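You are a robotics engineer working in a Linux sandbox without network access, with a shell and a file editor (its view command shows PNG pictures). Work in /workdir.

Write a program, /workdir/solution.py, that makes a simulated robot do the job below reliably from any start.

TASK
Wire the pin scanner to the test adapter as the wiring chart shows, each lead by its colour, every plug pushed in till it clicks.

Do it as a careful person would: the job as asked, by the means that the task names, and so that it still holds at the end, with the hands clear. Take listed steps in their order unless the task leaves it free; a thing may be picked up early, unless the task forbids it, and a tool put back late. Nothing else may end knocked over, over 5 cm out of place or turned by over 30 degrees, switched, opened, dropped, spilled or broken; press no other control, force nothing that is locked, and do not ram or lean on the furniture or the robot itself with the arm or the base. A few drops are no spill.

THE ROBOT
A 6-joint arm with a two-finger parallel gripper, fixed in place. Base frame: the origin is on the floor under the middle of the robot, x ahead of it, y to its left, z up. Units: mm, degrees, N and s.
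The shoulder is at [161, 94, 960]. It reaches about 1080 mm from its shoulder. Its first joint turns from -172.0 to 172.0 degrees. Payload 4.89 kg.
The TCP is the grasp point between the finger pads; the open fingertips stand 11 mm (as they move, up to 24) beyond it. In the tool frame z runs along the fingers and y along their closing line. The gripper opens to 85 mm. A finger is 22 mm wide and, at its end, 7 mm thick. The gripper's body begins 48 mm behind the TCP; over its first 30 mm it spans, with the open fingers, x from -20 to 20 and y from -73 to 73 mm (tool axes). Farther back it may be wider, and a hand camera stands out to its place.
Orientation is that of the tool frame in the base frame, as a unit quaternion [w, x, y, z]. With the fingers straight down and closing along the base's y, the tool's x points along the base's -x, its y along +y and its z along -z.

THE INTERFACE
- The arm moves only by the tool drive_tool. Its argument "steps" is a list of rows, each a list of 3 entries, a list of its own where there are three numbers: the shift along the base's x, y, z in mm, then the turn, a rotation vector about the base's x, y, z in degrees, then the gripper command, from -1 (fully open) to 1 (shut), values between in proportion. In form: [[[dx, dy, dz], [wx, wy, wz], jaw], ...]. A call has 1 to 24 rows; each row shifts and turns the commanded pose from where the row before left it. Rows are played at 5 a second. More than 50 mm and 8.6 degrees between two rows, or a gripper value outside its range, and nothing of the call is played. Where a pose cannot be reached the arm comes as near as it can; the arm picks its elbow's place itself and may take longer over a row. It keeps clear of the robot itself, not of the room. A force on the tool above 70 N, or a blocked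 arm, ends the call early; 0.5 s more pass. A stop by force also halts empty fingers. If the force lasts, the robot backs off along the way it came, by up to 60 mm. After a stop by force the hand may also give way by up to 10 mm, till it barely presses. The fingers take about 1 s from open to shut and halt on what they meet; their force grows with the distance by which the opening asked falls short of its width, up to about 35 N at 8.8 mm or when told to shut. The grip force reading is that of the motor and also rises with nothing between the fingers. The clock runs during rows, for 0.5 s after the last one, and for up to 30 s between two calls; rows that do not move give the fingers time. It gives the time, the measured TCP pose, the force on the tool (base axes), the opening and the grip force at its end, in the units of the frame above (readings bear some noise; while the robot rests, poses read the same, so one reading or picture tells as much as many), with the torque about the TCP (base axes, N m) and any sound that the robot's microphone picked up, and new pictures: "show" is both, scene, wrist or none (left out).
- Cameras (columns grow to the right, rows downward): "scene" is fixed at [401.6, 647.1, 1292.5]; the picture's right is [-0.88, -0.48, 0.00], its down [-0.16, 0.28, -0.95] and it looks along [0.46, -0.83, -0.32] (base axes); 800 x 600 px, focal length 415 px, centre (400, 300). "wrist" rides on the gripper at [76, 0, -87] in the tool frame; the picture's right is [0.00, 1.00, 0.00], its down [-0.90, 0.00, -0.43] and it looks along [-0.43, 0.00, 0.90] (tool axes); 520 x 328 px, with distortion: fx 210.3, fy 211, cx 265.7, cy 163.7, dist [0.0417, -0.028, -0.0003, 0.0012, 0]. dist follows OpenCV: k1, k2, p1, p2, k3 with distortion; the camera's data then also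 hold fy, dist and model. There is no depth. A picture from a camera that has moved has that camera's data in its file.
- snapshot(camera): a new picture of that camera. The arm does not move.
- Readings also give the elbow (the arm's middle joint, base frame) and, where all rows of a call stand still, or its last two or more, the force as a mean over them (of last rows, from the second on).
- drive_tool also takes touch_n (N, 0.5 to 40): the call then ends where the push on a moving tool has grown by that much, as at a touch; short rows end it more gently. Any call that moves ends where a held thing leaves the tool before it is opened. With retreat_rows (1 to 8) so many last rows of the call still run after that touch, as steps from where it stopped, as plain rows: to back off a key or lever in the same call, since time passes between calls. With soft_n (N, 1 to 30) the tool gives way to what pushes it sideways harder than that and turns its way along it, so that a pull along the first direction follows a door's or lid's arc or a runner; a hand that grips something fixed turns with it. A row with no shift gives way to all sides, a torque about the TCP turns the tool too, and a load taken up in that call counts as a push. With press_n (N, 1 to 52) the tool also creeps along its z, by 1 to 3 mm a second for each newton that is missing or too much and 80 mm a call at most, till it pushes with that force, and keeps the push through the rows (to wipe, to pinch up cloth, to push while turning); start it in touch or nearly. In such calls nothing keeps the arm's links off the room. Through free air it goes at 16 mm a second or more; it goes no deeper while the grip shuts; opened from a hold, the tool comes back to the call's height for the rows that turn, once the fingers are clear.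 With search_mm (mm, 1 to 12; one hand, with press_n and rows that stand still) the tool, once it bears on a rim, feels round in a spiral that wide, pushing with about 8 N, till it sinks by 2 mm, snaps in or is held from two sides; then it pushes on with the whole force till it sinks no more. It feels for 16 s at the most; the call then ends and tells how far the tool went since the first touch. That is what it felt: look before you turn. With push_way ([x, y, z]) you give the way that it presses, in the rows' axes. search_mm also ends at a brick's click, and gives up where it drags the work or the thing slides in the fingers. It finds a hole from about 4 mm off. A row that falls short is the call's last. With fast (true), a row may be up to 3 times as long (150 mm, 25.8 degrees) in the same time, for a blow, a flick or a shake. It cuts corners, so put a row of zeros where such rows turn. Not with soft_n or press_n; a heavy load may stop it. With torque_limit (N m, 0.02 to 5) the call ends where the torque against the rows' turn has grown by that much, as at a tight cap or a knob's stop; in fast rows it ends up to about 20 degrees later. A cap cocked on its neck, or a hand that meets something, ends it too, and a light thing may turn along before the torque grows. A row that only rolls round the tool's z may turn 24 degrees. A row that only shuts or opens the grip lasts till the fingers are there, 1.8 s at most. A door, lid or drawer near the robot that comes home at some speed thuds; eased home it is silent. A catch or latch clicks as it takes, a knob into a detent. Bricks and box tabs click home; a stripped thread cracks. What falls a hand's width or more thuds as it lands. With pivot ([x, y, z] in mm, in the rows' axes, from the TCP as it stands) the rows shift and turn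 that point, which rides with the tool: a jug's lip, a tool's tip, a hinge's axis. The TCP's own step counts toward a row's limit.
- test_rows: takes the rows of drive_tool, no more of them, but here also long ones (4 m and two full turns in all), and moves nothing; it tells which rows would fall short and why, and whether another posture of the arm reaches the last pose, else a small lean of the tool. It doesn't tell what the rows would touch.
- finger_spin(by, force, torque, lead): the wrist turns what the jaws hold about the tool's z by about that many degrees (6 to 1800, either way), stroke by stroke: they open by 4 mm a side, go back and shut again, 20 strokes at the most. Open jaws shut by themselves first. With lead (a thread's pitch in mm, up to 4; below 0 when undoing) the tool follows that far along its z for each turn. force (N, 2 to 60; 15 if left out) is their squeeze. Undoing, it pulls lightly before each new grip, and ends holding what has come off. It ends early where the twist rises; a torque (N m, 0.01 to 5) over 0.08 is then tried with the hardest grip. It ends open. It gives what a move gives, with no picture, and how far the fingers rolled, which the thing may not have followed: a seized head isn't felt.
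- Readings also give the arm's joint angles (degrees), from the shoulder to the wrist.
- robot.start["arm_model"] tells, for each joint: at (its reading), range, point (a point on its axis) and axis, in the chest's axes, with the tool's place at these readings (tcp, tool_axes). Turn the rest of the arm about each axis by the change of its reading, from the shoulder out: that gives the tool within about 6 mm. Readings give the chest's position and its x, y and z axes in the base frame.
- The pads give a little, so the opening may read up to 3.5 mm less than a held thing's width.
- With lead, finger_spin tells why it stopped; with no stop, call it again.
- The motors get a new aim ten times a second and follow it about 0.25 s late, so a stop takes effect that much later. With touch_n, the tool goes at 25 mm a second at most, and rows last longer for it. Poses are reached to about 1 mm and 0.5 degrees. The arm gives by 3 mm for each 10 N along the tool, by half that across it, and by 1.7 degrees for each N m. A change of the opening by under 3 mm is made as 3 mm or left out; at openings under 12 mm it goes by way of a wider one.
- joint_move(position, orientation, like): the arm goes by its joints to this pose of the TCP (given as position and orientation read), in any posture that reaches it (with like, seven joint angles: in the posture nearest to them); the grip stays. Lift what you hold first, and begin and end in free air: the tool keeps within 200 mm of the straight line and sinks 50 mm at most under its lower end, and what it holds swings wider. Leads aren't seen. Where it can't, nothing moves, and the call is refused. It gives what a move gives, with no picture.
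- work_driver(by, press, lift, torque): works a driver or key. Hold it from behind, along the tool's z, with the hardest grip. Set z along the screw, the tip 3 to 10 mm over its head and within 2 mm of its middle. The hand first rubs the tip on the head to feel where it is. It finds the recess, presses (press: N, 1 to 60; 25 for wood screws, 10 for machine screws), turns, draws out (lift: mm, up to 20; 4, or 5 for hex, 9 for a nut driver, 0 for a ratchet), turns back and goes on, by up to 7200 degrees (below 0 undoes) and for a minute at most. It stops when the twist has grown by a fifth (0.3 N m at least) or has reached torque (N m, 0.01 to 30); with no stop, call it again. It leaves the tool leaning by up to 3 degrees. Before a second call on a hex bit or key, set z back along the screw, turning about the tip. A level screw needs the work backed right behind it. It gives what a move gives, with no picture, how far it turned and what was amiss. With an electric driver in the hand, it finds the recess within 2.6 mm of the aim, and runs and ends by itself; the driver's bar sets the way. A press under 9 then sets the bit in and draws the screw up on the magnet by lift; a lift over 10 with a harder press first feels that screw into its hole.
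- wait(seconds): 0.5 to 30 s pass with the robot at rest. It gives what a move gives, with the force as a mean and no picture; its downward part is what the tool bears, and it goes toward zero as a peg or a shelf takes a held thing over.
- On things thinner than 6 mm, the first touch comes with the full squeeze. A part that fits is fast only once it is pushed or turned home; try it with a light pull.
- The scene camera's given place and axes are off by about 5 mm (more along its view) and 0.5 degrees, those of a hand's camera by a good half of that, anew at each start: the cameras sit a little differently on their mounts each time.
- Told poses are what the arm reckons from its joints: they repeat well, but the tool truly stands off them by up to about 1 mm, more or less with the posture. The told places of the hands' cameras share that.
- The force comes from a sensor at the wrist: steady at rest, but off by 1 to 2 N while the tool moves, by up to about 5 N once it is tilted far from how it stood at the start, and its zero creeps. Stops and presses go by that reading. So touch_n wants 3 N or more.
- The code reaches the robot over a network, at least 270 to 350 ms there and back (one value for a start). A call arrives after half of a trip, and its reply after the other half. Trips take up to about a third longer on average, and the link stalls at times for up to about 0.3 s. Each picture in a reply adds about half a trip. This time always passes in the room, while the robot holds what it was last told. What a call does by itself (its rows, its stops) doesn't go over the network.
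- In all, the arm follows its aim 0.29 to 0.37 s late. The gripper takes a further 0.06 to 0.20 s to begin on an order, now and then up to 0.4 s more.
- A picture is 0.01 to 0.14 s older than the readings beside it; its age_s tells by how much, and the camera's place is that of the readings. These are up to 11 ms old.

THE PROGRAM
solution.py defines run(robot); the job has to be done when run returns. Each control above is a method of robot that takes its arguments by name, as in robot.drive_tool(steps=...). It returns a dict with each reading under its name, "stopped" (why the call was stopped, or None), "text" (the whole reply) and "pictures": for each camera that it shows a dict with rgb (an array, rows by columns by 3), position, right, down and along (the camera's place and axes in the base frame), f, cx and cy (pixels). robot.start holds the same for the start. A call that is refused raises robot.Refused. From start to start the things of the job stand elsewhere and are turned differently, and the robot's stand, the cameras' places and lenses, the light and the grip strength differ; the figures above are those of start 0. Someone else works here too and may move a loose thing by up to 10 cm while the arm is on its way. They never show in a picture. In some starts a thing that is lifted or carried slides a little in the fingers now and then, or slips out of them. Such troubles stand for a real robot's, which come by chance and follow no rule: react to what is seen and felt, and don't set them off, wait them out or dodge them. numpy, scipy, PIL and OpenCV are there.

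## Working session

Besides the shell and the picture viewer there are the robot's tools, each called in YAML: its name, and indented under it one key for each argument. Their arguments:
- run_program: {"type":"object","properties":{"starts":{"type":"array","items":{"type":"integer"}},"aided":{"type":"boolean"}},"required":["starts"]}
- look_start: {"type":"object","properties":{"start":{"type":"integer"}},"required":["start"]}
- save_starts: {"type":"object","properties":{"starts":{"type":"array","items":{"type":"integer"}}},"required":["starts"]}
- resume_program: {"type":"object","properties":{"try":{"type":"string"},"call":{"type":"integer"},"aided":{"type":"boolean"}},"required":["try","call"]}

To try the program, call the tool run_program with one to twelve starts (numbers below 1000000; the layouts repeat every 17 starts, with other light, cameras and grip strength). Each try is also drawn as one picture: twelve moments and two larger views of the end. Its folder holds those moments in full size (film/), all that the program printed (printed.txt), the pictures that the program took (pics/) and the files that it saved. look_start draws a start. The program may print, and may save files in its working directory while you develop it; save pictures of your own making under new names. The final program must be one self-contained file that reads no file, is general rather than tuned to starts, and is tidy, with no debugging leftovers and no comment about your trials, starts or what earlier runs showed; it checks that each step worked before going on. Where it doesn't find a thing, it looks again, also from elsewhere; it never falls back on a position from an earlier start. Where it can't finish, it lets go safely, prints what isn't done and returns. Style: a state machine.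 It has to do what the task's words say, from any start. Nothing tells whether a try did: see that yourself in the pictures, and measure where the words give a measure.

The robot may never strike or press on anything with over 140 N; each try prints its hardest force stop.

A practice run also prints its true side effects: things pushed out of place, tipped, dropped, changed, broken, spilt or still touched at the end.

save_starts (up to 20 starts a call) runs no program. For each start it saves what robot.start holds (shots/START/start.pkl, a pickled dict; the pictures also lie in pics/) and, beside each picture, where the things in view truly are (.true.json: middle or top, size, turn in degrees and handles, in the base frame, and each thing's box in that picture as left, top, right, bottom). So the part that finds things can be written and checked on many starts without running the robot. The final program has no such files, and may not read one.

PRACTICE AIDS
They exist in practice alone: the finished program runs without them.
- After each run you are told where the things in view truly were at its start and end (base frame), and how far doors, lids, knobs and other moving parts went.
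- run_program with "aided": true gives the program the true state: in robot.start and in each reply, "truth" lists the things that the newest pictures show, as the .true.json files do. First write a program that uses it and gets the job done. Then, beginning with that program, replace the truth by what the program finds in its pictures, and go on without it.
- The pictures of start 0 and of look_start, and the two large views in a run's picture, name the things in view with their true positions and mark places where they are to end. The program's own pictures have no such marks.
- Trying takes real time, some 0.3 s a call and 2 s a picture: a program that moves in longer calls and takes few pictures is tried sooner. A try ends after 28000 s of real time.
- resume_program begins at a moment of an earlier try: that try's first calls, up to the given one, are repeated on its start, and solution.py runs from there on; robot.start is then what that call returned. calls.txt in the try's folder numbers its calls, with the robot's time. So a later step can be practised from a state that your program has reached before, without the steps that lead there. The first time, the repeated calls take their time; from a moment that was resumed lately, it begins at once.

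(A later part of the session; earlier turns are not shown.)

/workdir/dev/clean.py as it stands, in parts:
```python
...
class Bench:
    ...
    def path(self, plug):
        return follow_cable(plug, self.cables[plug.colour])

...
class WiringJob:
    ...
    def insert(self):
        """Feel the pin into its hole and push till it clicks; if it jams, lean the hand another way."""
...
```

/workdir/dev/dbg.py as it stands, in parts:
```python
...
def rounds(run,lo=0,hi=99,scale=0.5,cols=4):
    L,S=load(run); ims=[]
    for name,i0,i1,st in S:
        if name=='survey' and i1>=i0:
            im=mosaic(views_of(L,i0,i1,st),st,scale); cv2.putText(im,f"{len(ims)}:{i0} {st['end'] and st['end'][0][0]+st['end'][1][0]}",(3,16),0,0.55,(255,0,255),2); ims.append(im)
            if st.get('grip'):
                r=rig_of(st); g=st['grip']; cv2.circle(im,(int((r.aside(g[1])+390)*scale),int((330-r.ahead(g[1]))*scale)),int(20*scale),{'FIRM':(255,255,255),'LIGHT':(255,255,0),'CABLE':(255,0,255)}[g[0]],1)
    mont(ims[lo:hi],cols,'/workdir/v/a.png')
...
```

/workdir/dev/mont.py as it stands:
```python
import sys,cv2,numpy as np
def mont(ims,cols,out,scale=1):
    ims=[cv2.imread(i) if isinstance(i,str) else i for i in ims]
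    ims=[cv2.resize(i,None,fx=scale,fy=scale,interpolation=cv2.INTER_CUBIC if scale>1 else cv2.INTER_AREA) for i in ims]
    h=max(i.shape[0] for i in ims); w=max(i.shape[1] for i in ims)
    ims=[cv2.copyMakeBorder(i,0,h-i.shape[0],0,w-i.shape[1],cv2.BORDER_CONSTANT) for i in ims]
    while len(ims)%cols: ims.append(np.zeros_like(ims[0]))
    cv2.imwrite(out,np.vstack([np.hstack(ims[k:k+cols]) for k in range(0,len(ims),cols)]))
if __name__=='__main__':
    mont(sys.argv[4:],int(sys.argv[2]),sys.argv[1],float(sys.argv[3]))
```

run_program:
  starts: [41,42,43,44,45,46,47,48,49,50,52,56]

```text
start 41: the program ran to its end; ended at 581 s after 194 calls; force stops 0; side effects: none; picture: runs/016_start41/film.png
truly, at the start (base frame, mm): red lead middle [721.0, -378.0, 744.0]; red plug middle [702.0, -233.0, 747.0], turned 168.0 degrees; red plug middle [773.0, -241.0, 747.0], turned 159.0 degrees; blue lead middle [764.0, 241.0, 743.0]; blue plug middle [722.0, 101.0, 747.0], turned 6.0 degrees; blue plug middle [793.0, 97.0, 747.0], turned 163.0 degrees; yellow lead middle [699.0, -250.0, 743.0]; yellow plug middle [702.0, -103.0, 747.0], turned 5.0 degrees; yellow plug middle [772.0, -122.0, 747.0], turned 0.0 degrees; green lead middle [665.0, 140.0, 743.0]; green plug middle [641.0, -1.0, 747.0], turned 8.0 degrees; green plug middle [712.0, -2.0, 747.0], turned 176.0 degrees
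truly, at the end (base frame, mm): red lead middle [730.0, -60.0, 768.0]; red plug middle [833.0, 127.0, 785.0], turned 93.0 degrees; red plug middle [833.0, -223.0, 785.0], turned 83.0 degrees; blue lead middle [702.0, -20.0, 759.0]; blue plug middle [833.0, -132.0, 785.0], turned -114.0 degrees; blue plug middle [833.0, 83.0, 785.0], turned 92.0 degrees; yellow lead middle [717.0, -110.0, 765.0]; yellow plug middle [833.0, 37.0, 785.0], turned -142.0 degrees; yellow plug middle [833.0, -267.0, 785.0], turned -88.0 degrees; green lead middle [699.0, -105.0, 757.0]; green plug middle [833.0, -177.0, 785.0], turned -87.0 degrees; green plug middle [833.0, -8.0, 785.0], turned -96.0 degrees
All plugs have clicked home.
r y b g g b rL r yC yC y check8 t=581

start 42: the program ran to its end; ended at 1048 s after 293 calls; force stops 0; side effects: none; picture: runs/016_start42/film.png
truly, at the start (base frame, mm): red lead middle [766.0, -371.0, 743.0]; red plug middle [749.0, -226.0, 747.0], turned 125.0 degrees; red plug middle [820.0, -235.0, 747.0], turned 7.0 degrees; blue lead middle [813.0, 106.0, 743.0]; blue plug middle [794.0, -46.0, 747.0], turned 26.0 degrees; blue plug middle [860.0, -19.0, 747.0], turned -163.0 degrees; yellow lead middle [814.0, -256.0, 743.0]; yellow plug middle [703.0, -159.0, 747.0], turned 37.0 degrees; yellow plug middle [767.0, -126.0, 747.0], turned 31.0 degrees; green lead middle [750.0, 206.0, 743.0]; green plug middle [688.0, 73.0, 747.0], turned 13.0 degrees; green plug middle [759.0, 60.0, 747.0], turned 163.0 degrees
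truly, at the end (base frame, mm): red lead middle [777.0, -107.0, 767.0]; red plug middle [883.0, 78.0, 785.0], turned -84.0 degrees; red plug middle [883.0, -272.0, 785.0], turned -95.0 degrees; blue lead middle [754.0, -58.0, 763.0]; blue plug middle [883.0, -182.0, 785.0], turned 77.0 degrees; blue plug middle [883.0, 33.0, 785.0], turned 90.0 degrees; yellow lead middle [774.0, -161.0, 764.0]; yellow plug middle [883.0, -12.0, 785.0], turned -99.0 degrees; yellow plug middle [883.0, -317.0, 785.0], turned -93.0 degrees; green lead middle [749.0, -144.0, 760.0]; green plug middle [883.0, -227.0, 785.0], turned 82.0 degrees; green plug middle [883.0, -57.0, 785.0], turned 91.0 degrees
All plugs have clicked home.
b rC g y r r bC gC-haul gL yC y g b Pbs Pgs Pys Pra Prs check8 t=1048

start 43: the program ran to its end; ended at 558 s after 198 calls; force stops 0; side effects: none; picture: runs/016_start43/film.png
truly, at the start (base frame, mm): red lead middle [677.0, -389.0, 743.0]; red plug middle [668.0, -246.0, 747.0], turned 0.0 degrees; red plug middle [740.0, -253.0, 747.0], turned 166.0 degrees; blue lead middle [866.0, 87.0, 743.0]; blue plug middle [798.0, -25.0, 747.0], turned -31.0 degrees; blue plug middle [856.0, -66.0, 747.0], turned 139.0 degrees; yellow lead middle [739.0, -259.0, 743.0]; yellow plug middle [704.0, -116.0, 747.0], turned 32.0 degrees; yellow plug middle [776.0, -117.0, 747.0], turned 19.0 degrees; green lead middle [638.0, 154.0, 739.0]; green plug middle [677.0, 12.0, 747.0], turned -149.0 degrees; green plug middle [739.0, 50.0, 747.0], turned -149.0 degrees
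truly, at the end (base frame, mm): red lead middle [776.0, -98.0, 766.0]; red plug middle [883.0, 77.0, 785.0], turned -90.0 degrees; red plug middle [883.0, -273.0, 785.0], turned -83.0 degrees; blue lead middle [809.0, -35.0, 761.0]; blue plug middle [883.0, 33.0, 785.0], turned 175.0 degrees; blue plug middle [883.0, -182.0, 785.0], turned 87.0 degrees; yellow lead middle [765.0, -168.0, 761.0]; yellow plug middle [883.0, -13.0, 785.0], turned -91.0 degrees; yellow plug middle [883.0, -317.0, 785.0], turned 31.0 degrees; green lead middle [748.0, -138.0, 758.0]; green plug middle [883.0, -227.0, 785.0], turned -93.0 degrees; green plug middle [883.0, -58.0, 785.0], turned -91.0 degrees
All plugs have clicked home.
bL y r b g g y bC b rC r check8 t=558

start 44: the program ran to its end; ended at 788 s after 272 calls; force stops 0; side effects: none; picture: runs/016_start44/film.png
truly, at the start (base frame, mm): red lead middle [646.0, -330.0, 743.0]; red plug middle [568.0, -206.0, 747.0], turned 176.0 degrees; red plug middle [637.0, -184.0, 747.0], turned 59.0 degrees; blue lead middle [713.0, 190.0, 743.0]; blue plug middle [695.0, 45.0, 747.0], turned 18.0 degrees; blue plug middle [766.0, 54.0, 747.0], turned 172.0 degrees; yellow lead middle [739.0, -217.0, 742.0]; yellow plug middle [671.0, -93.0, 747.0], turned 28.0 degrees; yellow plug middle [739.0, -69.0, 747.0], turned 24.0 degrees; green lead middle [675.0, 265.0, 744.0]; green plug middle [640.0, 122.0, 747.0], turned 177.0 degrees; green plug middle [712.0, 125.0, 747.0], turned -180.0 degrees
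truly, at the end (base frame, mm): red lead middle [679.0, -60.0, 765.0]; red plug middle [783.0, 128.0, 785.0], turned -91.0 degrees; red plug middle [783.0, -222.0, 786.0], turned 151.0 degrees; blue lead middle [651.0, -22.0, 762.0]; blue plug middle [783.0, -132.0, 786.0], turned -79.0 degrees; blue plug middle [783.0, 82.0, 785.0], turned 97.0 degrees; yellow lead middle [665.0, -122.0, 760.0]; yellow plug middle [783.0, 37.0, 785.0], turned -102.0 degrees; yellow plug middle [783.0, -267.0, 785.0], turned -91.0 degrees; green lead middle [651.0, -83.0, 757.0]; green plug middle [783.0, -178.0, 785.0], turned 89.0 degrees; green plug middle [783.0, -7.0, 785.0], turned -99.0 degrees
All plugs have clicked home.
y g2 bL bC gC-haul r bC bL b2 g r yL y b Pra Prs check8 t=788

start 45: the program ran to its end; ended at 556 s after 210 calls; force stops 0; side effects: none; picture: runs/016_start45/film.png
truly, at the start (base frame, mm): red lead middle [675.0, -453.0, 743.0]; red plug middle [703.0, -310.0, 747.0], turned -88.0 degrees; red plug middle [770.0, -341.0, 747.0], turned 3.0 degrees; blue lead middle [762.0, 75.0, 743.0]; blue plug middle [730.0, -68.0, 747.0], turned 8.0 degrees; blue plug middle [802.0, -66.0, 747.0], turned 170.0 degrees; yellow lead middle [731.0, -317.0, 743.0]; yellow plug middle [745.0, -171.0, 747.0], turned 9.0 degrees; yellow plug middle [813.0, -195.0, 747.0], turned -3.0 degrees; green lead middle [617.0, -27.0, 743.0]; green plug middle [627.0, -173.0, 747.0], turned 40.0 degrees; green plug middle [695.0, -151.0, 747.0], turned -167.0 degrees
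truly, at the end (base frame, mm): red lead middle [728.0, -156.0, 766.0]; red plug middle [833.0, 27.0, 785.0], turned -99.0 degrees; red plug middle [833.0, -323.0, 785.0], turned -67.0 degrees; blue lead middle [702.0, -129.0, 760.0]; blue plug middle [833.0, -232.0, 785.0], turned -115.0 degrees; blue plug middle [833.0, -18.0, 785.0], turned 92.0 degrees; yellow lead middle [720.0, -206.0, 762.0]; yellow plug middle [833.0, -62.0, 785.0], turned -98.0 degrees; yellow plug middle [833.0, -367.0, 785.0], turned -90.0 degrees; green lead middle [699.0, -177.0, 761.0]; green plug middle [833.0, -278.0, 785.0], turned 73.0 degrees; green plug middle [833.0, -107.0, 785.0], turned -91.0 degrees
All plugs have clicked home.
b rL r yL y b g rL r y gL g check8 t=556

start 46: the program ran to its end; ended at 601 s after 221 calls; force stops 0; side effects: none; picture: runs/016_start46/film.png
truly, at the start (base frame, mm): red lead middle [718.0, -218.0, 743.0]; red plug middle [681.0, -76.0, 747.0], turned 159.0 degrees; red plug middle [753.0, -76.0, 747.0], turned 41.0 degrees; blue lead middle [792.0, 203.0, 743.0]; blue plug middle [778.0, 56.0, 747.0], turned 14.0 degrees; blue plug middle [849.0, 68.0, 747.0], turned 176.0 degrees; yellow lead middle [867.0, -269.0, 743.0]; yellow plug middle [792.0, -152.0, 747.0], turned 34.0 degrees; yellow plug middle [856.0, -119.0, 747.0], turned 33.0 degrees; green lead middle [732.0, 288.0, 744.0]; green plug middle [753.0, 140.0, 747.0], turned -166.0 degrees; green plug middle [820.0, 173.0, 747.0], turned -161.0 degrees
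truly, at the end (base frame, mm): red lead middle [776.0, 2.0, 767.0]; red plug middle [883.0, 178.0, 786.0], turned -109.0 degrees; red plug middle [883.0, -173.0, 785.0], turned 130.0 degrees; blue lead middle [752.0, 30.0, 760.0]; blue plug middle [883.0, -82.0, 785.0], turned -65.0 degrees; blue plug middle [883.0, 133.0, 785.0], turned 89.0 degrees; yellow lead middle [765.0, -63.0, 764.0]; yellow plug middle [883.0, 87.0, 785.0], turned 94.0 degrees; yellow plug middle [883.0, -217.0, 785.0], turned -111.0 degrees; green lead middle [749.0, -45.0, 758.0]; green plug middle [883.0, -128.0, 786.0], turned -80.0 degrees; green plug middle [883.0, 43.0, 785.0], turned -78.0 degrees
All plugs have clicked home.
yL y b gC gC g r g bC b rC r y check8 t=601

start 47: the program ran to its end; ended at 610 s after 225 calls; force stops 0; side effects: none; picture: runs/016_start47/film.png
truly, at the start (base frame, mm): red lead middle [696.0, -390.0, 743.0]; red plug middle [619.0, -264.0, 747.0], turned 22.0 degrees; red plug middle [687.0, -245.0, 747.0], turned -164.0 degrees; blue lead middle [782.0, 30.0, 743.0]; blue plug middle [735.0, -101.0, 747.0], turned -11.0 degrees; blue plug middle [804.0, -119.0, 747.0], turned 161.0 degrees; yellow lead middle [773.0, -347.0, 743.0]; yellow plug middle [749.0, -203.0, 747.0], turned 3.0 degrees; yellow plug middle [820.0, -208.0, 747.0], turned 169.0 degrees; green lead middle [634.0, 120.0, 743.0]; green plug middle [638.0, -27.0, 747.0], turned 37.0 degrees; green plug middle [707.0, -7.0, 747.0], turned -169.0 degrees
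truly, at the end (base frame, mm): red lead middle [727.0, -148.0, 763.0]; red plug middle [833.0, 27.0, 786.0], turned -99.0 degrees; red plug middle [833.0, -322.0, 785.0], turned 115.0 degrees; blue lead middle [703.0, -135.0, 768.0]; blue plug middle [833.0, -233.0, 786.0], turned -43.0 degrees; blue plug middle [833.0, -17.0, 785.0], turned -86.0 degrees; yellow lead middle [741.0, -218.0, 770.0]; yellow plug middle [833.0, -368.0, 785.0], turned 142.0 degrees; yellow plug middle [833.0, -63.0, 786.0], turned -99.0 degrees; green lead middle [698.0, -187.0, 760.0]; green plug middle [833.0, -278.0, 785.0], turned -85.0 degrees; green plug middle [833.0, -107.0, 785.0], turned -46.0 degrees
All plugs have clicked home.
yL y bL b r rL r yL g y g bC b check8 t=610

start 48: the program ran to its end; ended at 546 s after 192 calls; force stops 0; side effects: none; picture: runs/016_start48/film.png
truly, at the start (base frame, mm): red lead middle [572.0, -407.0, 729.0]; red plug middle [605.0, -266.0, 747.0], turned -29.0 degrees; red plug middle [668.0, -303.0, 747.0], turned -31.0 degrees; blue lead middle [750.0, 28.0, 743.0]; blue plug middle [736.0, -118.0, 747.0], turned -33.0 degrees; blue plug middle [806.0, -107.0, 747.0], turned 49.0 degrees; yellow lead middle [711.0, -340.0, 743.0]; yellow plug middle [737.0, -195.0, 747.0], turned -4.0 degrees; yellow plug middle [802.0, -225.0, 747.0], turned -7.0 degrees; green lead middle [708.0, -25.0, 743.0]; green plug middle [614.0, -135.0, 747.0], turned -27.0 degrees; green plug middle [676.0, -169.0, 747.0], turned -25.0 degrees
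truly, at the end (base frame, mm): red lead middle [727.0, -149.0, 765.0]; red plug middle [833.0, 27.0, 785.0], turned -89.0 degrees; red plug middle [833.0, -322.0, 785.0], turned -90.0 degrees; blue lead middle [702.0, -126.0, 761.0]; blue plug middle [833.0, -233.0, 785.0], turned 81.0 degrees; blue plug middle [833.0, -17.0, 785.0], turned 95.0 degrees; yellow lead middle [715.0, -215.0, 762.0]; yellow plug middle [833.0, -63.0, 785.0], turned -102.0 degrees; yellow plug middle [833.0, -367.0, 785.0], turned 93.0 degrees; green lead middle [698.0, -186.0, 758.0]; green plug middle [833.0, -277.0, 785.0], turned 93.0 degrees; green plug middle [833.0, -108.0, 785.0], turned 104.0 degrees
All plugs have clicked home.
b y g r y r g bC bC bC b check8 t=546

start 49: the program ran to its end; ended at 495 s after 190 calls; force stops 0; side effects: none; picture: runs/016_start49/film.png
truly, at the start (base frame, mm): red lead middle [739.0, -297.0, 745.0]; red plug middle [675.0, -170.0, 747.0], turned -179.0 degrees; red plug middle [740.0, -148.0, 747.0], turned -27.0 degrees; blue lead middle [781.0, 187.0, 743.0]; blue plug middle [773.0, 41.0, 747.0], turned 15.0 degrees; blue plug middle [843.0, 54.0, 747.0], turned 178.0 degrees; yellow lead middle [773.0, -277.0, 743.0]; yellow plug middle [802.0, -133.0, 747.0], turned 155.0 degrees; yellow plug middle [867.0, -167.0, 747.0], turned 158.0 degrees; green lead middle [737.0, 77.0, 743.0]; green plug middle [737.0, -36.0, 747.0], turned -6.0 degrees; green plug middle [805.0, -58.0, 747.0], turned 158.0 degrees
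truly, at the end (base frame, mm): red lead middle [776.0, -104.0, 767.0]; red plug middle [883.0, 77.0, 785.0], turned 91.0 degrees; red plug middle [883.0, -272.0, 785.0], turned 97.0 degrees; blue lead middle [752.0, -73.0, 760.0]; blue plug middle [883.0, -182.0, 785.0], turned 71.0 degrees; blue plug middle [883.0, 32.0, 785.0], turned 50.0 degrees; yellow lead middle [770.0, -154.0, 764.0]; yellow plug middle [883.0, -13.0, 785.0], turned 110.0 degrees; yellow plug middle [883.0, -317.0, 785.0], turned 96.0 degrees; green lead middle [750.0, -150.0, 758.0]; green plug middle [883.0, -227.0, 786.0], turned 55.0 degrees; green plug middle [883.0, -57.0, 785.0], turned -85.0 degrees
All plugs have clicked home.
g yL y r b y b r gC gL-miss g check8 t=495

start 50: the program ran to its end; ended at 517 s after 189 calls; force stops 0; side effects: none; picture: runs/016_start50/film.png
truly, at the start (base frame, mm): red lead middle [693.0, -351.0, 744.0]; red plug middle [674.0, -205.0, 747.0], turned 1.0 degrees; red plug middle [746.0, -215.0, 747.0], turned -159.0 degrees; blue lead middle [769.0, 176.0, 743.0]; blue plug middle [781.0, 30.0, 747.0], turned 30.0 degrees; blue plug middle [849.0, 53.0, 747.0], turned -173.0 degrees; yellow lead middle [704.0, -256.0, 743.0]; yellow plug middle [758.0, -119.0, 747.0], turned -16.0 degrees; yellow plug middle [816.0, -162.0, 747.0], turned -16.0 degrees; green lead middle [781.0, 108.0, 745.0]; green plug middle [719.0, -9.0, 747.0], turned -19.0 degrees; green plug middle [782.0, -43.0, 747.0], turned 150.0 degrees
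truly, at the end (base frame, mm): red lead middle [776.0, -46.0, 767.0]; red plug middle [883.0, 127.0, 786.0], turned 123.0 degrees; red plug middle [883.0, -222.0, 786.0], turned 124.0 degrees; blue lead middle [752.0, -27.0, 759.0]; blue plug middle [883.0, -132.0, 785.0], turned 65.0 degrees; blue plug middle [883.0, 83.0, 785.0], turned 91.0 degrees; yellow lead middle [765.0, -116.0, 765.0]; yellow plug middle [883.0, 38.0, 786.0], turned -106.0 degrees; yellow plug middle [883.0, -268.0, 785.0], turned 91.0 degrees; green lead middle [759.0, -136.0, 759.0]; green plug middle [883.0, -177.0, 785.0], turned 88.0 degrees; green plug middle [883.0, -9.0, 785.0], turned -89.0 degrees
All plugs have clicked home.
b y r g g b r yC yC y Pga check8 t=517

start 52: the program ran to its end; ended at 428 s after 153 calls; force stops 0; side effects: none; picture: runs/016_start52/film.png
truly, at the start (base frame, mm): red lead middle [774.0, -212.0, 743.0]; red plug middle [749.0, -68.0, 747.0], turned 144.0 degrees; red plug middle [821.0, -73.0, 747.0], turned 42.0 degrees; blue lead middle [792.0, 290.0, 743.0]; blue plug middle [765.0, 146.0, 747.0], turned 8.0 degrees; blue plug middle [836.0, 150.0, 747.0], turned 171.0 degrees; yellow lead middle [817.0, -252.0, 744.0]; yellow plug middle [783.0, -109.0, 747.0], turned 180.0 degrees; yellow plug middle [855.0, -111.0, 747.0], turned 178.0 degrees; green lead middle [730.0, 217.0, 743.0]; green plug middle [698.0, 110.0, 747.0], turned -25.0 degrees; green plug middle [756.0, 67.0, 747.0], turned 139.0 degrees
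truly, at the end (base frame, mm): red lead middle [776.0, 2.0, 765.0]; red plug middle [883.0, 178.0, 785.0], turned 69.0 degrees; red plug middle [883.0, -172.0, 785.0], turned -109.0 degrees; blue lead middle [752.0, 29.0, 759.0]; blue plug middle [883.0, -82.0, 785.0], turned 91.0 degrees; blue plug middle [883.0, 132.0, 785.0], turned 60.0 degrees; yellow lead middle [765.0, -63.0, 761.0]; yellow plug middle [883.0, 87.0, 785.0], turned -81.0 degrees; yellow plug middle [883.0, -217.0, 785.0], turned 91.0 degrees; green lead middle [757.0, -76.0, 760.0]; green plug middle [883.0, -128.0, 785.0], turned 42.0 degrees; green plug middle [883.0, 42.0, 785.0], turned -124.0 degrees
All plugs have clicked home.
y b r y g2 g b r check8 t=428

start 56: the program ran to its end; ended at 523 s after 195 calls; force stops 0; side effects: none; picture: runs/016_start56/film.png
truly, at the start (base frame, mm): red lead middle [558.0, -245.0, 744.0]; red plug middle [550.0, -101.0, 747.0], turned -152.0 degrees; red plug middle [618.0, -111.0, 747.0], turned -38.0 degrees; blue lead middle [722.0, 163.0, 743.0]; blue plug middle [690.0, 23.0, 747.0], turned 1.0 degrees; blue plug middle [761.0, 20.0, 747.0], turned 177.0 degrees; yellow lead middle [570.0, -184.0, 743.0]; yellow plug middle [600.0, -42.0, 747.0], turned 149.0 degrees; yellow plug middle [667.0, -72.0, 747.0], turned 151.0 degrees; green lead middle [680.0, 301.0, 744.0]; green plug middle [578.0, 187.0, 747.0], turned -15.0 degrees; green plug middle [652.0, 163.0, 747.0], turned 169.0 degrees
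truly, at the end (base frame, mm): red lead middle [676.0, -6.0, 769.0]; red plug middle [783.0, 177.0, 786.0], turned -98.0 degrees; red plug middle [783.0, -172.0, 785.0], turned -101.0 degrees; blue lead middle [653.0, 21.0, 759.0]; blue plug middle [783.0, -82.0, 785.0], turned 55.0 degrees; blue plug middle [783.0, 132.0, 785.0], turned 34.0 degrees; yellow lead middle [670.0, -55.0, 765.0]; yellow plug middle [783.0, 87.0, 785.0], turned 104.0 degrees; yellow plug middle [783.0, -217.0, 785.0], turned 122.0 degrees; green lead middle [659.0, -3.0, 761.0]; green plug middle [783.0, -127.0, 785.0], turned -82.0 degrees; green plug middle [783.0, 43.0, 785.0], turned -84.0 degrees
All plugs have clicked home.
y r bL g b b gL y g rL r check8 t=522
```

```bash
cd /workdir; mkdir -p dev/good016; cp dev/p?.py dev/clean.py dev/good016/; cat > /tmp/a.py <<'E'
import sys; sys.path.insert(0,'/workdir/dev')
from dbg import *
out=[]
for run,lo,hi in (('016_start42',4,8),('016_start44',1,5)):
    rounds(run,lo,hi); out.append(cv2.imread('/workdir/v/a.png'))
cv2.imwrite('/workdir/v/a.png',np.vstack(out))
E
python3 /tmp/a.py; grep 'check->' runs/016_start50/trace.txt | cut -c1-300; grep -h -A2 '# .* heard None' runs/01[56]*/trace.txt | grep -v snap | grep -v '^--' | cut -c1-130;  grep -h 'insert->' runs/01[56]_start*/trace.txt | awk '{print $7,$9,$11}' | sort -n | (head -3; tail -5) | tr '\n' ';'
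```

```text
486s [174-177] cpu 1.5 check->PUSH_HOME [([0.8, 0.2, 0.4], 0.01), ([0.4, -1.4, -0.3], 0.01), ([0.5, -0.1, 0.9], 0.01), ([0.6, 0.2, 0.6], 0.01), ([0.4, 0.2, -0.3], 0.01), ([0.5, 0.4, 0.3], 0.01), ([-0.6, -0.6, -0.1], 0.01), ([0.6, 0.6, -0.1], 0.01)]
512s [184-187] cpu 1.3 check->FINISH [([1.0, 0.4, 0.0], 0.01), ([0.6, -1.4, -1.0], 0.01), ([0.6, 0.2, 0.7], 0.01), ([0.7, 0.4, 0.1], 0.01), ([0.6, 0.2, -0.1], 0.01), ([0.6, 0.3, 0.7], 0.01), ([0.7, 0.4, 0.5], 0.01), ([0.5, 0.2, 0.6], 0.01)]
     # 23 heard None |  | [3.9, 1.2, 6.1] [874.5, -216.0, 811.3] [-6.9, 4.6, -1.3] 14.1
102s [22-28] cpu 0.1 insert->SURVEY slid 0.6 pitch -2.6 m 0.03 lean 10.0
     # 202 heard None |  | [2.6, -1.1, -0.1] [873.6, -128.5, 802.7] [-8.3, 11.8, 5.4] 13.7
600s [201-207] cpu 0.1 insert->SURVEY slid 0.4 pitch 0.7 m 0.06 lean 10.0
     # 40 heard None |  | [3.0, -0.4, 0.1] [773.4, -8.2, 803.1] [-9.5, -1.8, 0.4] 13.5
144s [39-45] cpu 0.1 insert->SURVEY slid 1.2 pitch -1.0 m 0.02 lean 10.0
     # 157 heard None |  | [3.1, -0.4, 0.3] [773.4, 82.2, 802.9] [-10.8, -2.6, -1.2] 14.0
487s [156-162] cpu 0.1 insert->SURVEY slid 0.7 pitch 0.7 m 0.02 lean 10.0
     # 91 heard None | 10: sank  | [3.9, -0.7, 0.4] [873.9, 42.5, 802.7] [1.8, -0.2, -2.3] 14.1
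268s [90-96] cpu 0.2 insert->SURVEY slid 1.6 pitch 0.2 m 0.04 lean 11.1
-1.0 -1.2 0.02;-0.8 -0.8 0.02;-0.8 -1.0 0.03;
```

View /workdir/v/a.png

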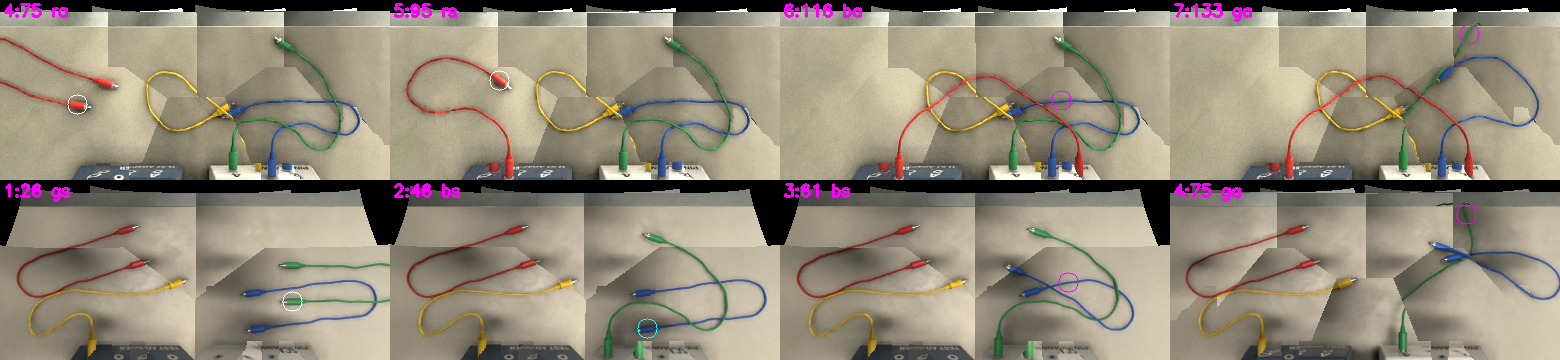

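```bash
cd /workdir && cat dev/build.sh && wc dev/clean.py && sed -n 1,420p dev/clean.py
```

```text
#!/bin/bash
cd /workdir
python3 - "$1" <<'P'
import sys
parts=[open(f'dev/p{i}.py').read().strip('\n') for i in (1,2,3,4)]
s='\n\n\n'.join(parts)+'\n'
open('dev/clean.py','w').write(s)
if sys.argv[1]!='final': s+=open('dev/rec.py').read()
open('solution.py','w').write(s)
P
python3 -c "import ast;ast.parse(open('/workdir/solution.py').read())"
 1319  7465 63765 dev/clean.py
"""Wire the pin scanner to the test adapter as the wiring chart shows.

The wrist camera finds the two rows of sockets, reads the chart and maps the leads.
Each plug is then gripped by its barrel, lined up with its socket and pushed till it
clicks. Units are mm, degrees and N, in the base frame unless said otherwise.
"""
from dataclasses import dataclass, replace
from enum import Enum, auto
from functools import cached_property
from itertools import product

import cv2
import numpy as np
from scipy import ndimage
from scipy.optimize import least_squares, linear_sum_assignment
from scipy.spatial import cKDTree
from scipy.spatial.transform import Rotation

UP = np.array([0.0, 0.0, 1.0])

# Hue and saturation of each lead's colour in a white-balanced picture.
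COLOURS = {"red": (0, 0.58), "yellow": (48, 0.62), "green": (143, 0.44), "blue": (222, 0.58)}

# The two boxes.
LABELS = {"scanner": "1234", "adapter": "ABCD"}
BOX_WIDTH, BOX_DEPTH, BOX_HEIGHT = 200.0, 120.0, 75.0
SOCKET_PITCH, SOCKET_HEIGHT = 45, 45.0
HOLE_RADIUS, RING_RADIUS = 3.5, 8.0
SOCKET_SHADES = {"scanner": (0.25, 0.8, 1.0), "adapter": (0.25, 1.0, 0.45)}  # hole, ring, face

# A plug, along its axis from the middle of its barrel.
BARREL_HALF, BARREL_RADIUS = 14.0, 7.0
SLEEVE_END, COLLAR_END, PIN_END = -25.0, 18.0, 27.0
CABLE_RADIUS, CABLE_LENGTH = 2.0, 475.0

# The hand and how it works.
FINGERTIP = 24.0  # how far the nearly shut fingers end beyond the TCP
OPENING = 22.0  # the opening that straddles a barrel
TILT = 10.0  # the hand leans back from the pin, which keeps it off the boxes and adds reach
HAND_LENGTH = 242.0  # from the wrist to the TCP
WRIST_REACH = 900.0  # from the shoulder, with the elbow still well bent
WRIST_RANGE = 158.0
TRAVEL_HEIGHT = 120.0  # of the TCP over the table; the fingers then pass over the boxes
CARRY_HEIGHT = 95.0  # a held plug then just passes over the seated ones
PUSH = 24.0
MOST_ROUNDS = 70


# ----------------------------------------------------------------------------- geometry

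def heading_vector(yaw):
    return np.array([np.cos(np.radians(yaw)), np.sin(np.radians(yaw)), 0.0])


def heading_of(vector):
    return float(np.degrees(np.arctan2(vector[1], vector[0])))


def wrap(angle):
    return (angle + 180.0) % 360.0 - 180.0


def hand_attitude(yaw, tilt=0.0, roll=0.0):
    """Fingers down and the camera looking toward yaw; tilt swings the fingertips forward."""
    return Rotation.from_euler("ZXY", [yaw, roll, 180.0 - tilt], degrees=True)


def plane_grid(origin, across, down, columns, rows):
    return origin + columns[None, :, None] * across + rows[:, None, None] * down


def peak(score):
    """Column, row (to a fraction of a cell) and height of a map's maximum."""
    row, col = np.unravel_index(np.argmax(score), score.shape)

    def refine(line, i):
        if not 0 < i < len(line) - 1:
            return float(i)
        bend = line[i - 1] - 2 * line[i] + line[i + 1]
        return i + (0.5 * (line[i - 1] - line[i + 1]) / bend if bend < 0 else 0.0)

    return refine(score[row], col), refine(score[:, col], row), float(score[row, col])


@dataclass
class Box:
    """A box, given by the middle of its row of sockets and the way that plugs go in."""
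    name: str
    middle: np.ndarray
    yaw: float

    @property
    def inward(self):
        return heading_vector(self.yaw)

    @property
    def left(self):
        return heading_vector(self.yaw + 90)

    def socket(self, index):
        return self.middle + (1.5 - index) * SOCKET_PITCH * self.left

    @property
    def axes(self):
        return np.array([self.inward, self.left, UP])

    @property
    def centre(self):
        return self.middle + np.array([BOX_DEPTH / 2, 0, BOX_HEIGHT / 2 - SOCKET_HEIGHT]) @ self.axes

    def edges(self):
        """Points along the box's edges."""
        bars = np.array(list(product(np.linspace(-0.5, 0.5, 41), (-0.5, 0.5), (-0.5, 0.5))))
        cube = np.concatenate([np.roll(bars, k, axis=1) for k in range(3)])
        return self.centre + (cube * [BOX_DEPTH, BOX_WIDTH, BOX_HEIGHT]) @ self.axes


# ------------------------------------------------------------------------------- camera

class View:
    """A wrist picture. mount corrects the camera's told place (3 shifts, 3 turns)."""

    def __init__(self, reply, mount):
        picture = reply["pictures"]["wrist"]
        self.rgb = np.asarray(picture["rgb"], np.float32)
        self.grey = self.rgb.mean(2)
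        self.told_centre = np.array(picture["position"], float)
        self.told_axes = np.array([picture["right"], picture["down"], picture["along"]], float)
        self.lens = np.array([[picture["f"], 0, picture["cx"]],
                              [0, picture.get("fy", picture["f"]), picture["cy"]], [0, 0, 1.0]])
        self.distortion = np.array(picture.get("dist", np.zeros(5)), float)
        self.tcp, self.attitude = pose_of(reply)
        self.opening = reply["grip_width"]
        self.remount(mount)

        white = np.median(self.rgb[self.grey >= np.percentile(self.grey, 60)], axis=0) + 1
        balanced = cv2.GaussianBlur(self.rgb * (white.mean() / white), (0, 0), 0.6)
        self.white = float(white.mean())
        self.value = balanced.max(2)
        self.hue = cv2.cvtColor(balanced, cv2.COLOR_RGB2HSV)[..., 0]
        self.saturation = (self.value - balanced.min(2)) / (self.value + 12)

    def remount(self, mount):
        self.centre = self.told_centre + mount[:3] @ self.told_axes
        self.axes = Rotation.from_rotvec(mount[3:], degrees=True).as_matrix() @ self.told_axes

    def project(self, points):
        local = (np.asarray(points, float) - self.centre) @ self.axes.T
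        depth = np.maximum(local[..., 2], 1e-3)
        x, y = local[..., 0] / depth, local[..., 1] / depth
        k1, k2, p1, p2, k3 = self.distortion
        shrink = np.minimum(1, 8 / np.maximum(np.hypot(x, y), 1e-9))
        x, y = x * shrink, y * shrink
        r2 = np.minimum(x * x + y * y, 2.6)  # the lens model holds within the picture only
        gain = 1 + r2 * (k1 + r2 * (k2 + r2 * k3))
        u = x * gain + 2 * p1 * x * y + p2 * (r2 + 2 * x * x)
        v = y * gain + p1 * (r2 + 2 * y * y) + 2 * p2 * x * y
        return np.stack([u * self.lens[0, 0] + self.lens[0, 2],
                         v * self.lens[1, 1] + self.lens[1, 2]], -1)

    def rays(self, pixels):
        flat = cv2.undistortPoints(np.asarray(pixels, float).reshape(-1, 1, 2),
                                   self.lens, self.distortion).reshape(-1, 2)
        rays = np.c_[flat, np.ones(len(flat))] @ self.axes
        return rays / np.linalg.norm(rays, axis=1, keepdims=True)

    def sample(self, image, points, outside=0.0):
        """The image's values where a 2-d array of points appears."""
        pixels = self.project(points).astype(np.float32)
        return cv2.remap(image, pixels[..., 0], pixels[..., 1], cv2.INTER_LINEAR,
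                         borderValue=outside)

    def tint(self, colour):
        """How strongly each pixel shows this colour; a lead's own pixels reach 1 or more."""
        hue, saturation = COLOURS[colour]
        match = np.clip((30 - np.abs(wrap(self.hue - hue))) / 12, 0, 1)
        return (match * self.saturation / (0.8 * saturation)).astype(np.float32)


def pose_of(reply):
    w, x, y, z = reply["orientation"]
    return np.array(reply["position"], float), Rotation.from_quat([x, y, z, w])


# ------------------------------------------------------------------------------ sockets

def spot_adapter(view):
    """Rough places of dark blue blocks that may be the adapter, ranged by their size."""
    blue = (np.abs(view.hue - 218) < 25) & (view.saturation > 0.16) & (view.value < view.white)
    blue = cv2.morphologyEx(cv2.medianBlur(blue.astype(np.uint8), 9), cv2.MORPH_OPEN,
                            np.ones((9, 9), np.uint8))
    count, labels, stats, _ = cv2.connectedComponentsWithStats(blue)
    places = []
    for i in sorted(range(1, count), key=lambda k: -stats[k, cv2.CC_STAT_AREA]):
        rays = view.rays(np.argwhere(labels == i)[:, ::-1])
        if len(rays) < 400 or rays[:, 2].max() > -0.15:
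            continue
        flat = rays[:, :2] / -rays[:, 2:]
        middle, size, _ = cv2.minAreaRect(flat.astype(np.float32))
        places.append(view.centre + np.array([*middle, -1.0]) * 1.1 * BOX_WIDTH / max(size))
    return places


def socket_template(name, cell):
    steps = np.arange(-round(10 / cell), round(10 / cell) + 1) * cell
    radius = np.hypot(*np.meshgrid(steps, steps))
    hole, ring, face = SOCKET_SHADES[name]
    edges = [HOLE_RADIUS - 1, HOLE_RADIUS + 1, RING_RADIUS - 1, RING_RADIUS + 1]
    return np.interp(radius, edges, [hole, ring, ring, face]).astype(np.float32)


def find_boxes(view, guess, yaw_guess):
    """Search upright planes round the guess for each box's row of four sockets."""
    columns, rows = np.arange(-320.0, 321), np.arange(-50.0, 111)
    best = {name: (0.55, None) for name in LABELS}
    for yaw, scale in product(yaw_guess + np.arange(-20, 21, 4), 1.02 ** np.arange(-18, 19)):
        origin = view.centre + scale * (guess - view.centre)
        right = heading_vector(yaw - 90)
        face = view.sample(view.grey, plane_grid(origin, right, -UP, columns, rows))
        for name in LABELS:
            match = cv2.matchTemplate(face, socket_template(name, 1.0), cv2.TM_CCOEFF_NORMED)
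            span = match.shape[1] - 3 * SOCKET_PITCH
            four = np.array([match[:, k * SOCKET_PITCH:k * SOCKET_PITCH + span] for k in range(4)])
            col, row, score = peak((four.mean(0) + four.min(0)) / 2)
            if score > best[name][0]:
                across = columns[0] + col + 10 + 1.5 * SOCKET_PITCH
                middle = origin + across * right - (rows[0] + row + 10) * UP
                best[name] = (score, Box(name, middle, float(yaw)))
    return {name: box for name, (_, box) in best.items() if box}


def find_socket(view, box, index, reach):
    """Where on the box's face the view shows this socket, or None."""
    cell = 0.4
    steps = np.arange(-round((10 + reach) / cell), round((10 + reach) / cell) + 1) * cell
    grid = plane_grid(box.socket(index), -box.left, -UP, steps, steps)
    match = cv2.matchTemplate(view.sample(view.grey, grid), socket_template(box.name, cell),
                              cv2.TM_CCOEFF_NORMED)
    col, row, score = peak(match)
    across, down = (np.array([col, row]) - (len(match) - 1) / 2) * cell
    if score < 0.75 or max(abs(across), abs(down)) > reach - cell:
        return None
    return box.socket(index) - across * box.left - down * UP


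def adjust_rig(views, boxes, mount, reach):
    """Fit the boxes and the camera's mount to the sockets that the views show."""
    names = list(boxes)
    sightings = []
    for view in views:
        view.remount(mount)
        for name, index in product(names, range(4)):
            seen = find_socket(view, boxes[name], index, reach)
            if seen is not None:
                sightings.append((view, name, index, view.project(seen)))

    def unpack(x):
        return {name: Box(name, x[6 + 4 * k:9 + 4 * k], x[9 + 4 * k])
                for k, name in enumerate(names)}

    def misfit(x):
        fitted = unpack(x)
        for view in views:
            view.remount(x[:6])
        errors = [(view.project(fitted[name].socket(index)) - pixel) / 0.3
                  for view, name, index, pixel in sightings]
        return np.concatenate(errors + [x[:3] / 2.0, x[3:6] / 0.25, (x[6:] - start[6:]) / 30])

    start = np.concatenate([mount] + [[*boxes[name].middle, boxes[name].yaw] for name in names])
    x = least_squares(misfit, start, loss="soft_l1", f_scale=2.0).x
    counts = [sum(name == sighting[1] for sighting in sightings) for name in names]
    return unpack(x), x[:6], min(counts)


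# -------------------------------------------------------------------------------- chart

def find_bars(view, colour):
    """Straight level bars of a colour, each as the rays to its left and its right end."""
    count, labels = cv2.connectedComponents((view.tint(colour) > 0.45).astype(np.uint8))
    bars = []
    for i in range(1, count):
        pixels = np.argwhere(labels == i)[:, ::-1].astype(float)
        if len(pixels) < 100:
            continue
        offsets = pixels - pixels.mean(0)
        long, short = np.linalg.svd(offsets, full_matrices=False)[2]
        along = offsets @ long
        if np.ptp(along) > 60 and np.ptp(along) > 10 * np.ptp(offsets @ short) and abs(long[0]) > 0.85:
            ends = view.rays([pixels.mean(0) + along.min() * long, pixels.mean(0) + along.max() * long])
            bars.append(ends if np.cross(ends[1], ends[0])[2] > 0 else ends[::-1])
    return bars


def find_chart_rows(view):
    """The chart's colour bars from top to bottom, as (colour, rays to the ends), or None."""
    best, rows = 0.15, None
    for bars in product(*(find_bars(view, colour) for colour in COLOURS)):
        ordered = sorted(zip(COLOURS, bars), key=lambda row: -row[1][:, 2].sum())
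        ends = np.array([bar for _, bar in ordered])
        unevenness = np.abs(np.diff(ends, 2, axis=0)).max() / np.linalg.norm(ends[0, 0] - ends[0, 1])
        if unevenness < best:
            best, rows = unevenness, ordered
    return rows


def glyph(ink):
    """The largest mark that is clear of the edges, scaled to a fixed size and unit norm."""
    count, labels, stats, _ = cv2.connectedComponentsWithStats((ink > 0.5).astype(np.uint8))
    marks = [(area, x, y, w, h) for x, y, w, h, area in stats[1:]
             if w < 0.95 * ink.shape[1] and 0.35 * len(ink) < h < 0.95 * len(ink) and w > 0.3 * h]
    if not marks:
        return np.zeros(24 * 24)
    _, x, y, w, h = max(marks)
    patch = cv2.GaussianBlur(cv2.resize(ink[y:y + h, x:x + w], (24, 24)), (0, 0), 1.2).ravel()
    return (patch - patch.mean()) / (np.linalg.norm(patch - patch.mean()) + 1e-6)


def printed_glyph(character):
    ink = np.zeros((100, 100), np.float32)
    cv2.putText(ink, character, (20, 78), cv2.FONT_HERSHEY_SIMPLEX, 2.6, 1.0, 9)
    if character == "1":
        cv2.line(ink, (33, 78), (63, 78), 1.0, 9)
    return glyph(ink)


def read_chart(view, rows):
    """For each colour, the index of its socket on each box; None if a label is unclear."""
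    rays = np.concatenate([bar for _, bar in rows]) @ view.axes.T
    sheet = np.array([[end, row] for row in range(4) for end in (0.0, 1.0)])
    warp = cv2.findHomography(sheet, rays[:, :2] / rays[:, 2:])[0]
    wiring = {colour: {} for colour, _ in rows}
    for name, middle in (("scanner", -0.105), ("adapter", 1.105)):
        marks = []
        for row in range(4):
            cell = plane_grid(np.array([middle, row, 1.0]), np.eye(3)[0], np.eye(3)[1],
                              np.linspace(-0.09, 0.09, 48), np.linspace(-0.38, 0.38, 48))
            grey = view.sample(view.grey, view.centre + 100 * cell @ warp.T @ view.axes)
            dark, paper = np.percentile(grey, (3, 80))
            marks.append(glyph(np.clip((paper - grey) / (paper - dark + 1), 0, 1).astype(np.float32)))
        likeness = np.array(marks) @ np.array([printed_glyph(c) for c in LABELS[name]]).T
        for row, index in zip(*linear_sum_assignment(-likeness)):
            if likeness[row, index] < max(0.5, likeness[row].max()):
                return None
            wiring[rows[row][0]][name] = int(index)
    return wiring


# ------------------------------------------------------------------------- hand's shape

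def fingertip(opening):
    """How far the fingers end beyond the TCP; they swing on links 57 mm long."""
    return FINGERTIP - 57.0 + np.sqrt(57.0 ** 2 - (opening / 2 - 5.5) ** 2)


def hand_parts(opening):
    """Convex parts of one half of the hand: outline in the tool's (y, z), half depth in x."""
    y, z = opening / 2, fingertip(opening)

    def link(a, b, radius):
        angles = np.radians(np.arange(0, 360, 30))
        circle = radius * np.c_[np.cos(angles), np.sin(angles)]
        return cv2.convexHull(np.r_[circle + a, circle + b].astype(np.float32))[:, 0]

    knuckle, elbow = (y + 7.5, z - 44.5), (y + 25.5, z - 51)
    crank = (np.interp(opening, (0, 40, 85), (55.5, 61, 62)), np.interp(opening, (0, 85), (-64, -88)))
    return [(np.array([(y, z), (y + 7, z), (y + 7, z - 38), (y, z - 38)]), 11.0),
            (np.array([(y + 7, z - 6), (y + 14, z - 24), (y + 14, z - 42), (y + 7, z - 42)]), 8.0),
            (link(knuckle, elbow, 6.5), 13.5),
            (link(elbow, crank, 6.0), 13.5),
            (link(knuckle, (13, -78), 6.0), 19.5),
            (np.array([(0, -62), (40, -62), (45, -140), (0, -140)]), 38.0)]


def hand_shadow(view):
    """The pixels that the hand hides."""
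    hidden = np.zeros(view.grey.shape, np.uint8)
    for (outline, half), side in product(hand_parts(view.opening), (-1, 1)):
        corners = [(x, side * y, z) for y, z in outline for x in (-half, half) if z > -100]
        fill_hull(hidden, view.project(view.tcp + view.attitude.apply(corners)))
    return hidden


def fill_hull(mask, pixels):
    cv2.fillConvexPoly(mask, cv2.convexHull(np.round(pixels).astype(np.int32)), 1)


# -------------------------------------------------------------------------------- leads

@dataclass
class Plug:
    colour: str
    centre: np.ndarray  # the middle of the barrel
    yaw: float  # where the pin points
    pitch: float = 0.0
    misfit: float = 0.0
    seen: bool = True  # or else only inferred from where its cable goes out of sight

    @property
    def axis(self):
        pitch = np.radians(self.pitch)
        return np.cos(pitch) * heading_vector(self.yaw) + np.sin(pitch) * UP

    @property
    def tail(self):
        return self.centre + SLEEVE_END * self.axis

    def ring(self, along, radius):
        side = heading_vector(self.yaw + 90)
        angles = np.radians(np.arange(0, 360, 15))[:, None]
        return self.centre + along * self.axis + radius * (
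            np.cos(angles) * side + np.sin(angles) * np.cross(self.axis, side))

    def balls(self):
        """The plug's body as rows of (x, y, z, radius)."""
        shape = ((-24, 3), (-18, 4), (-9, 7), (-3, 7), (3, 7), (9, 7), (14, 6), (20, 2.5), (25, 2.5))
        return np.array([[*(self.centre + along * self.axis), radius] for along, radius in shape])

    def outline_distance(self, view, pixels):
        """Signed distance of pixels from the outline of the plug's coloured parts."""
        def part(front, back):
```

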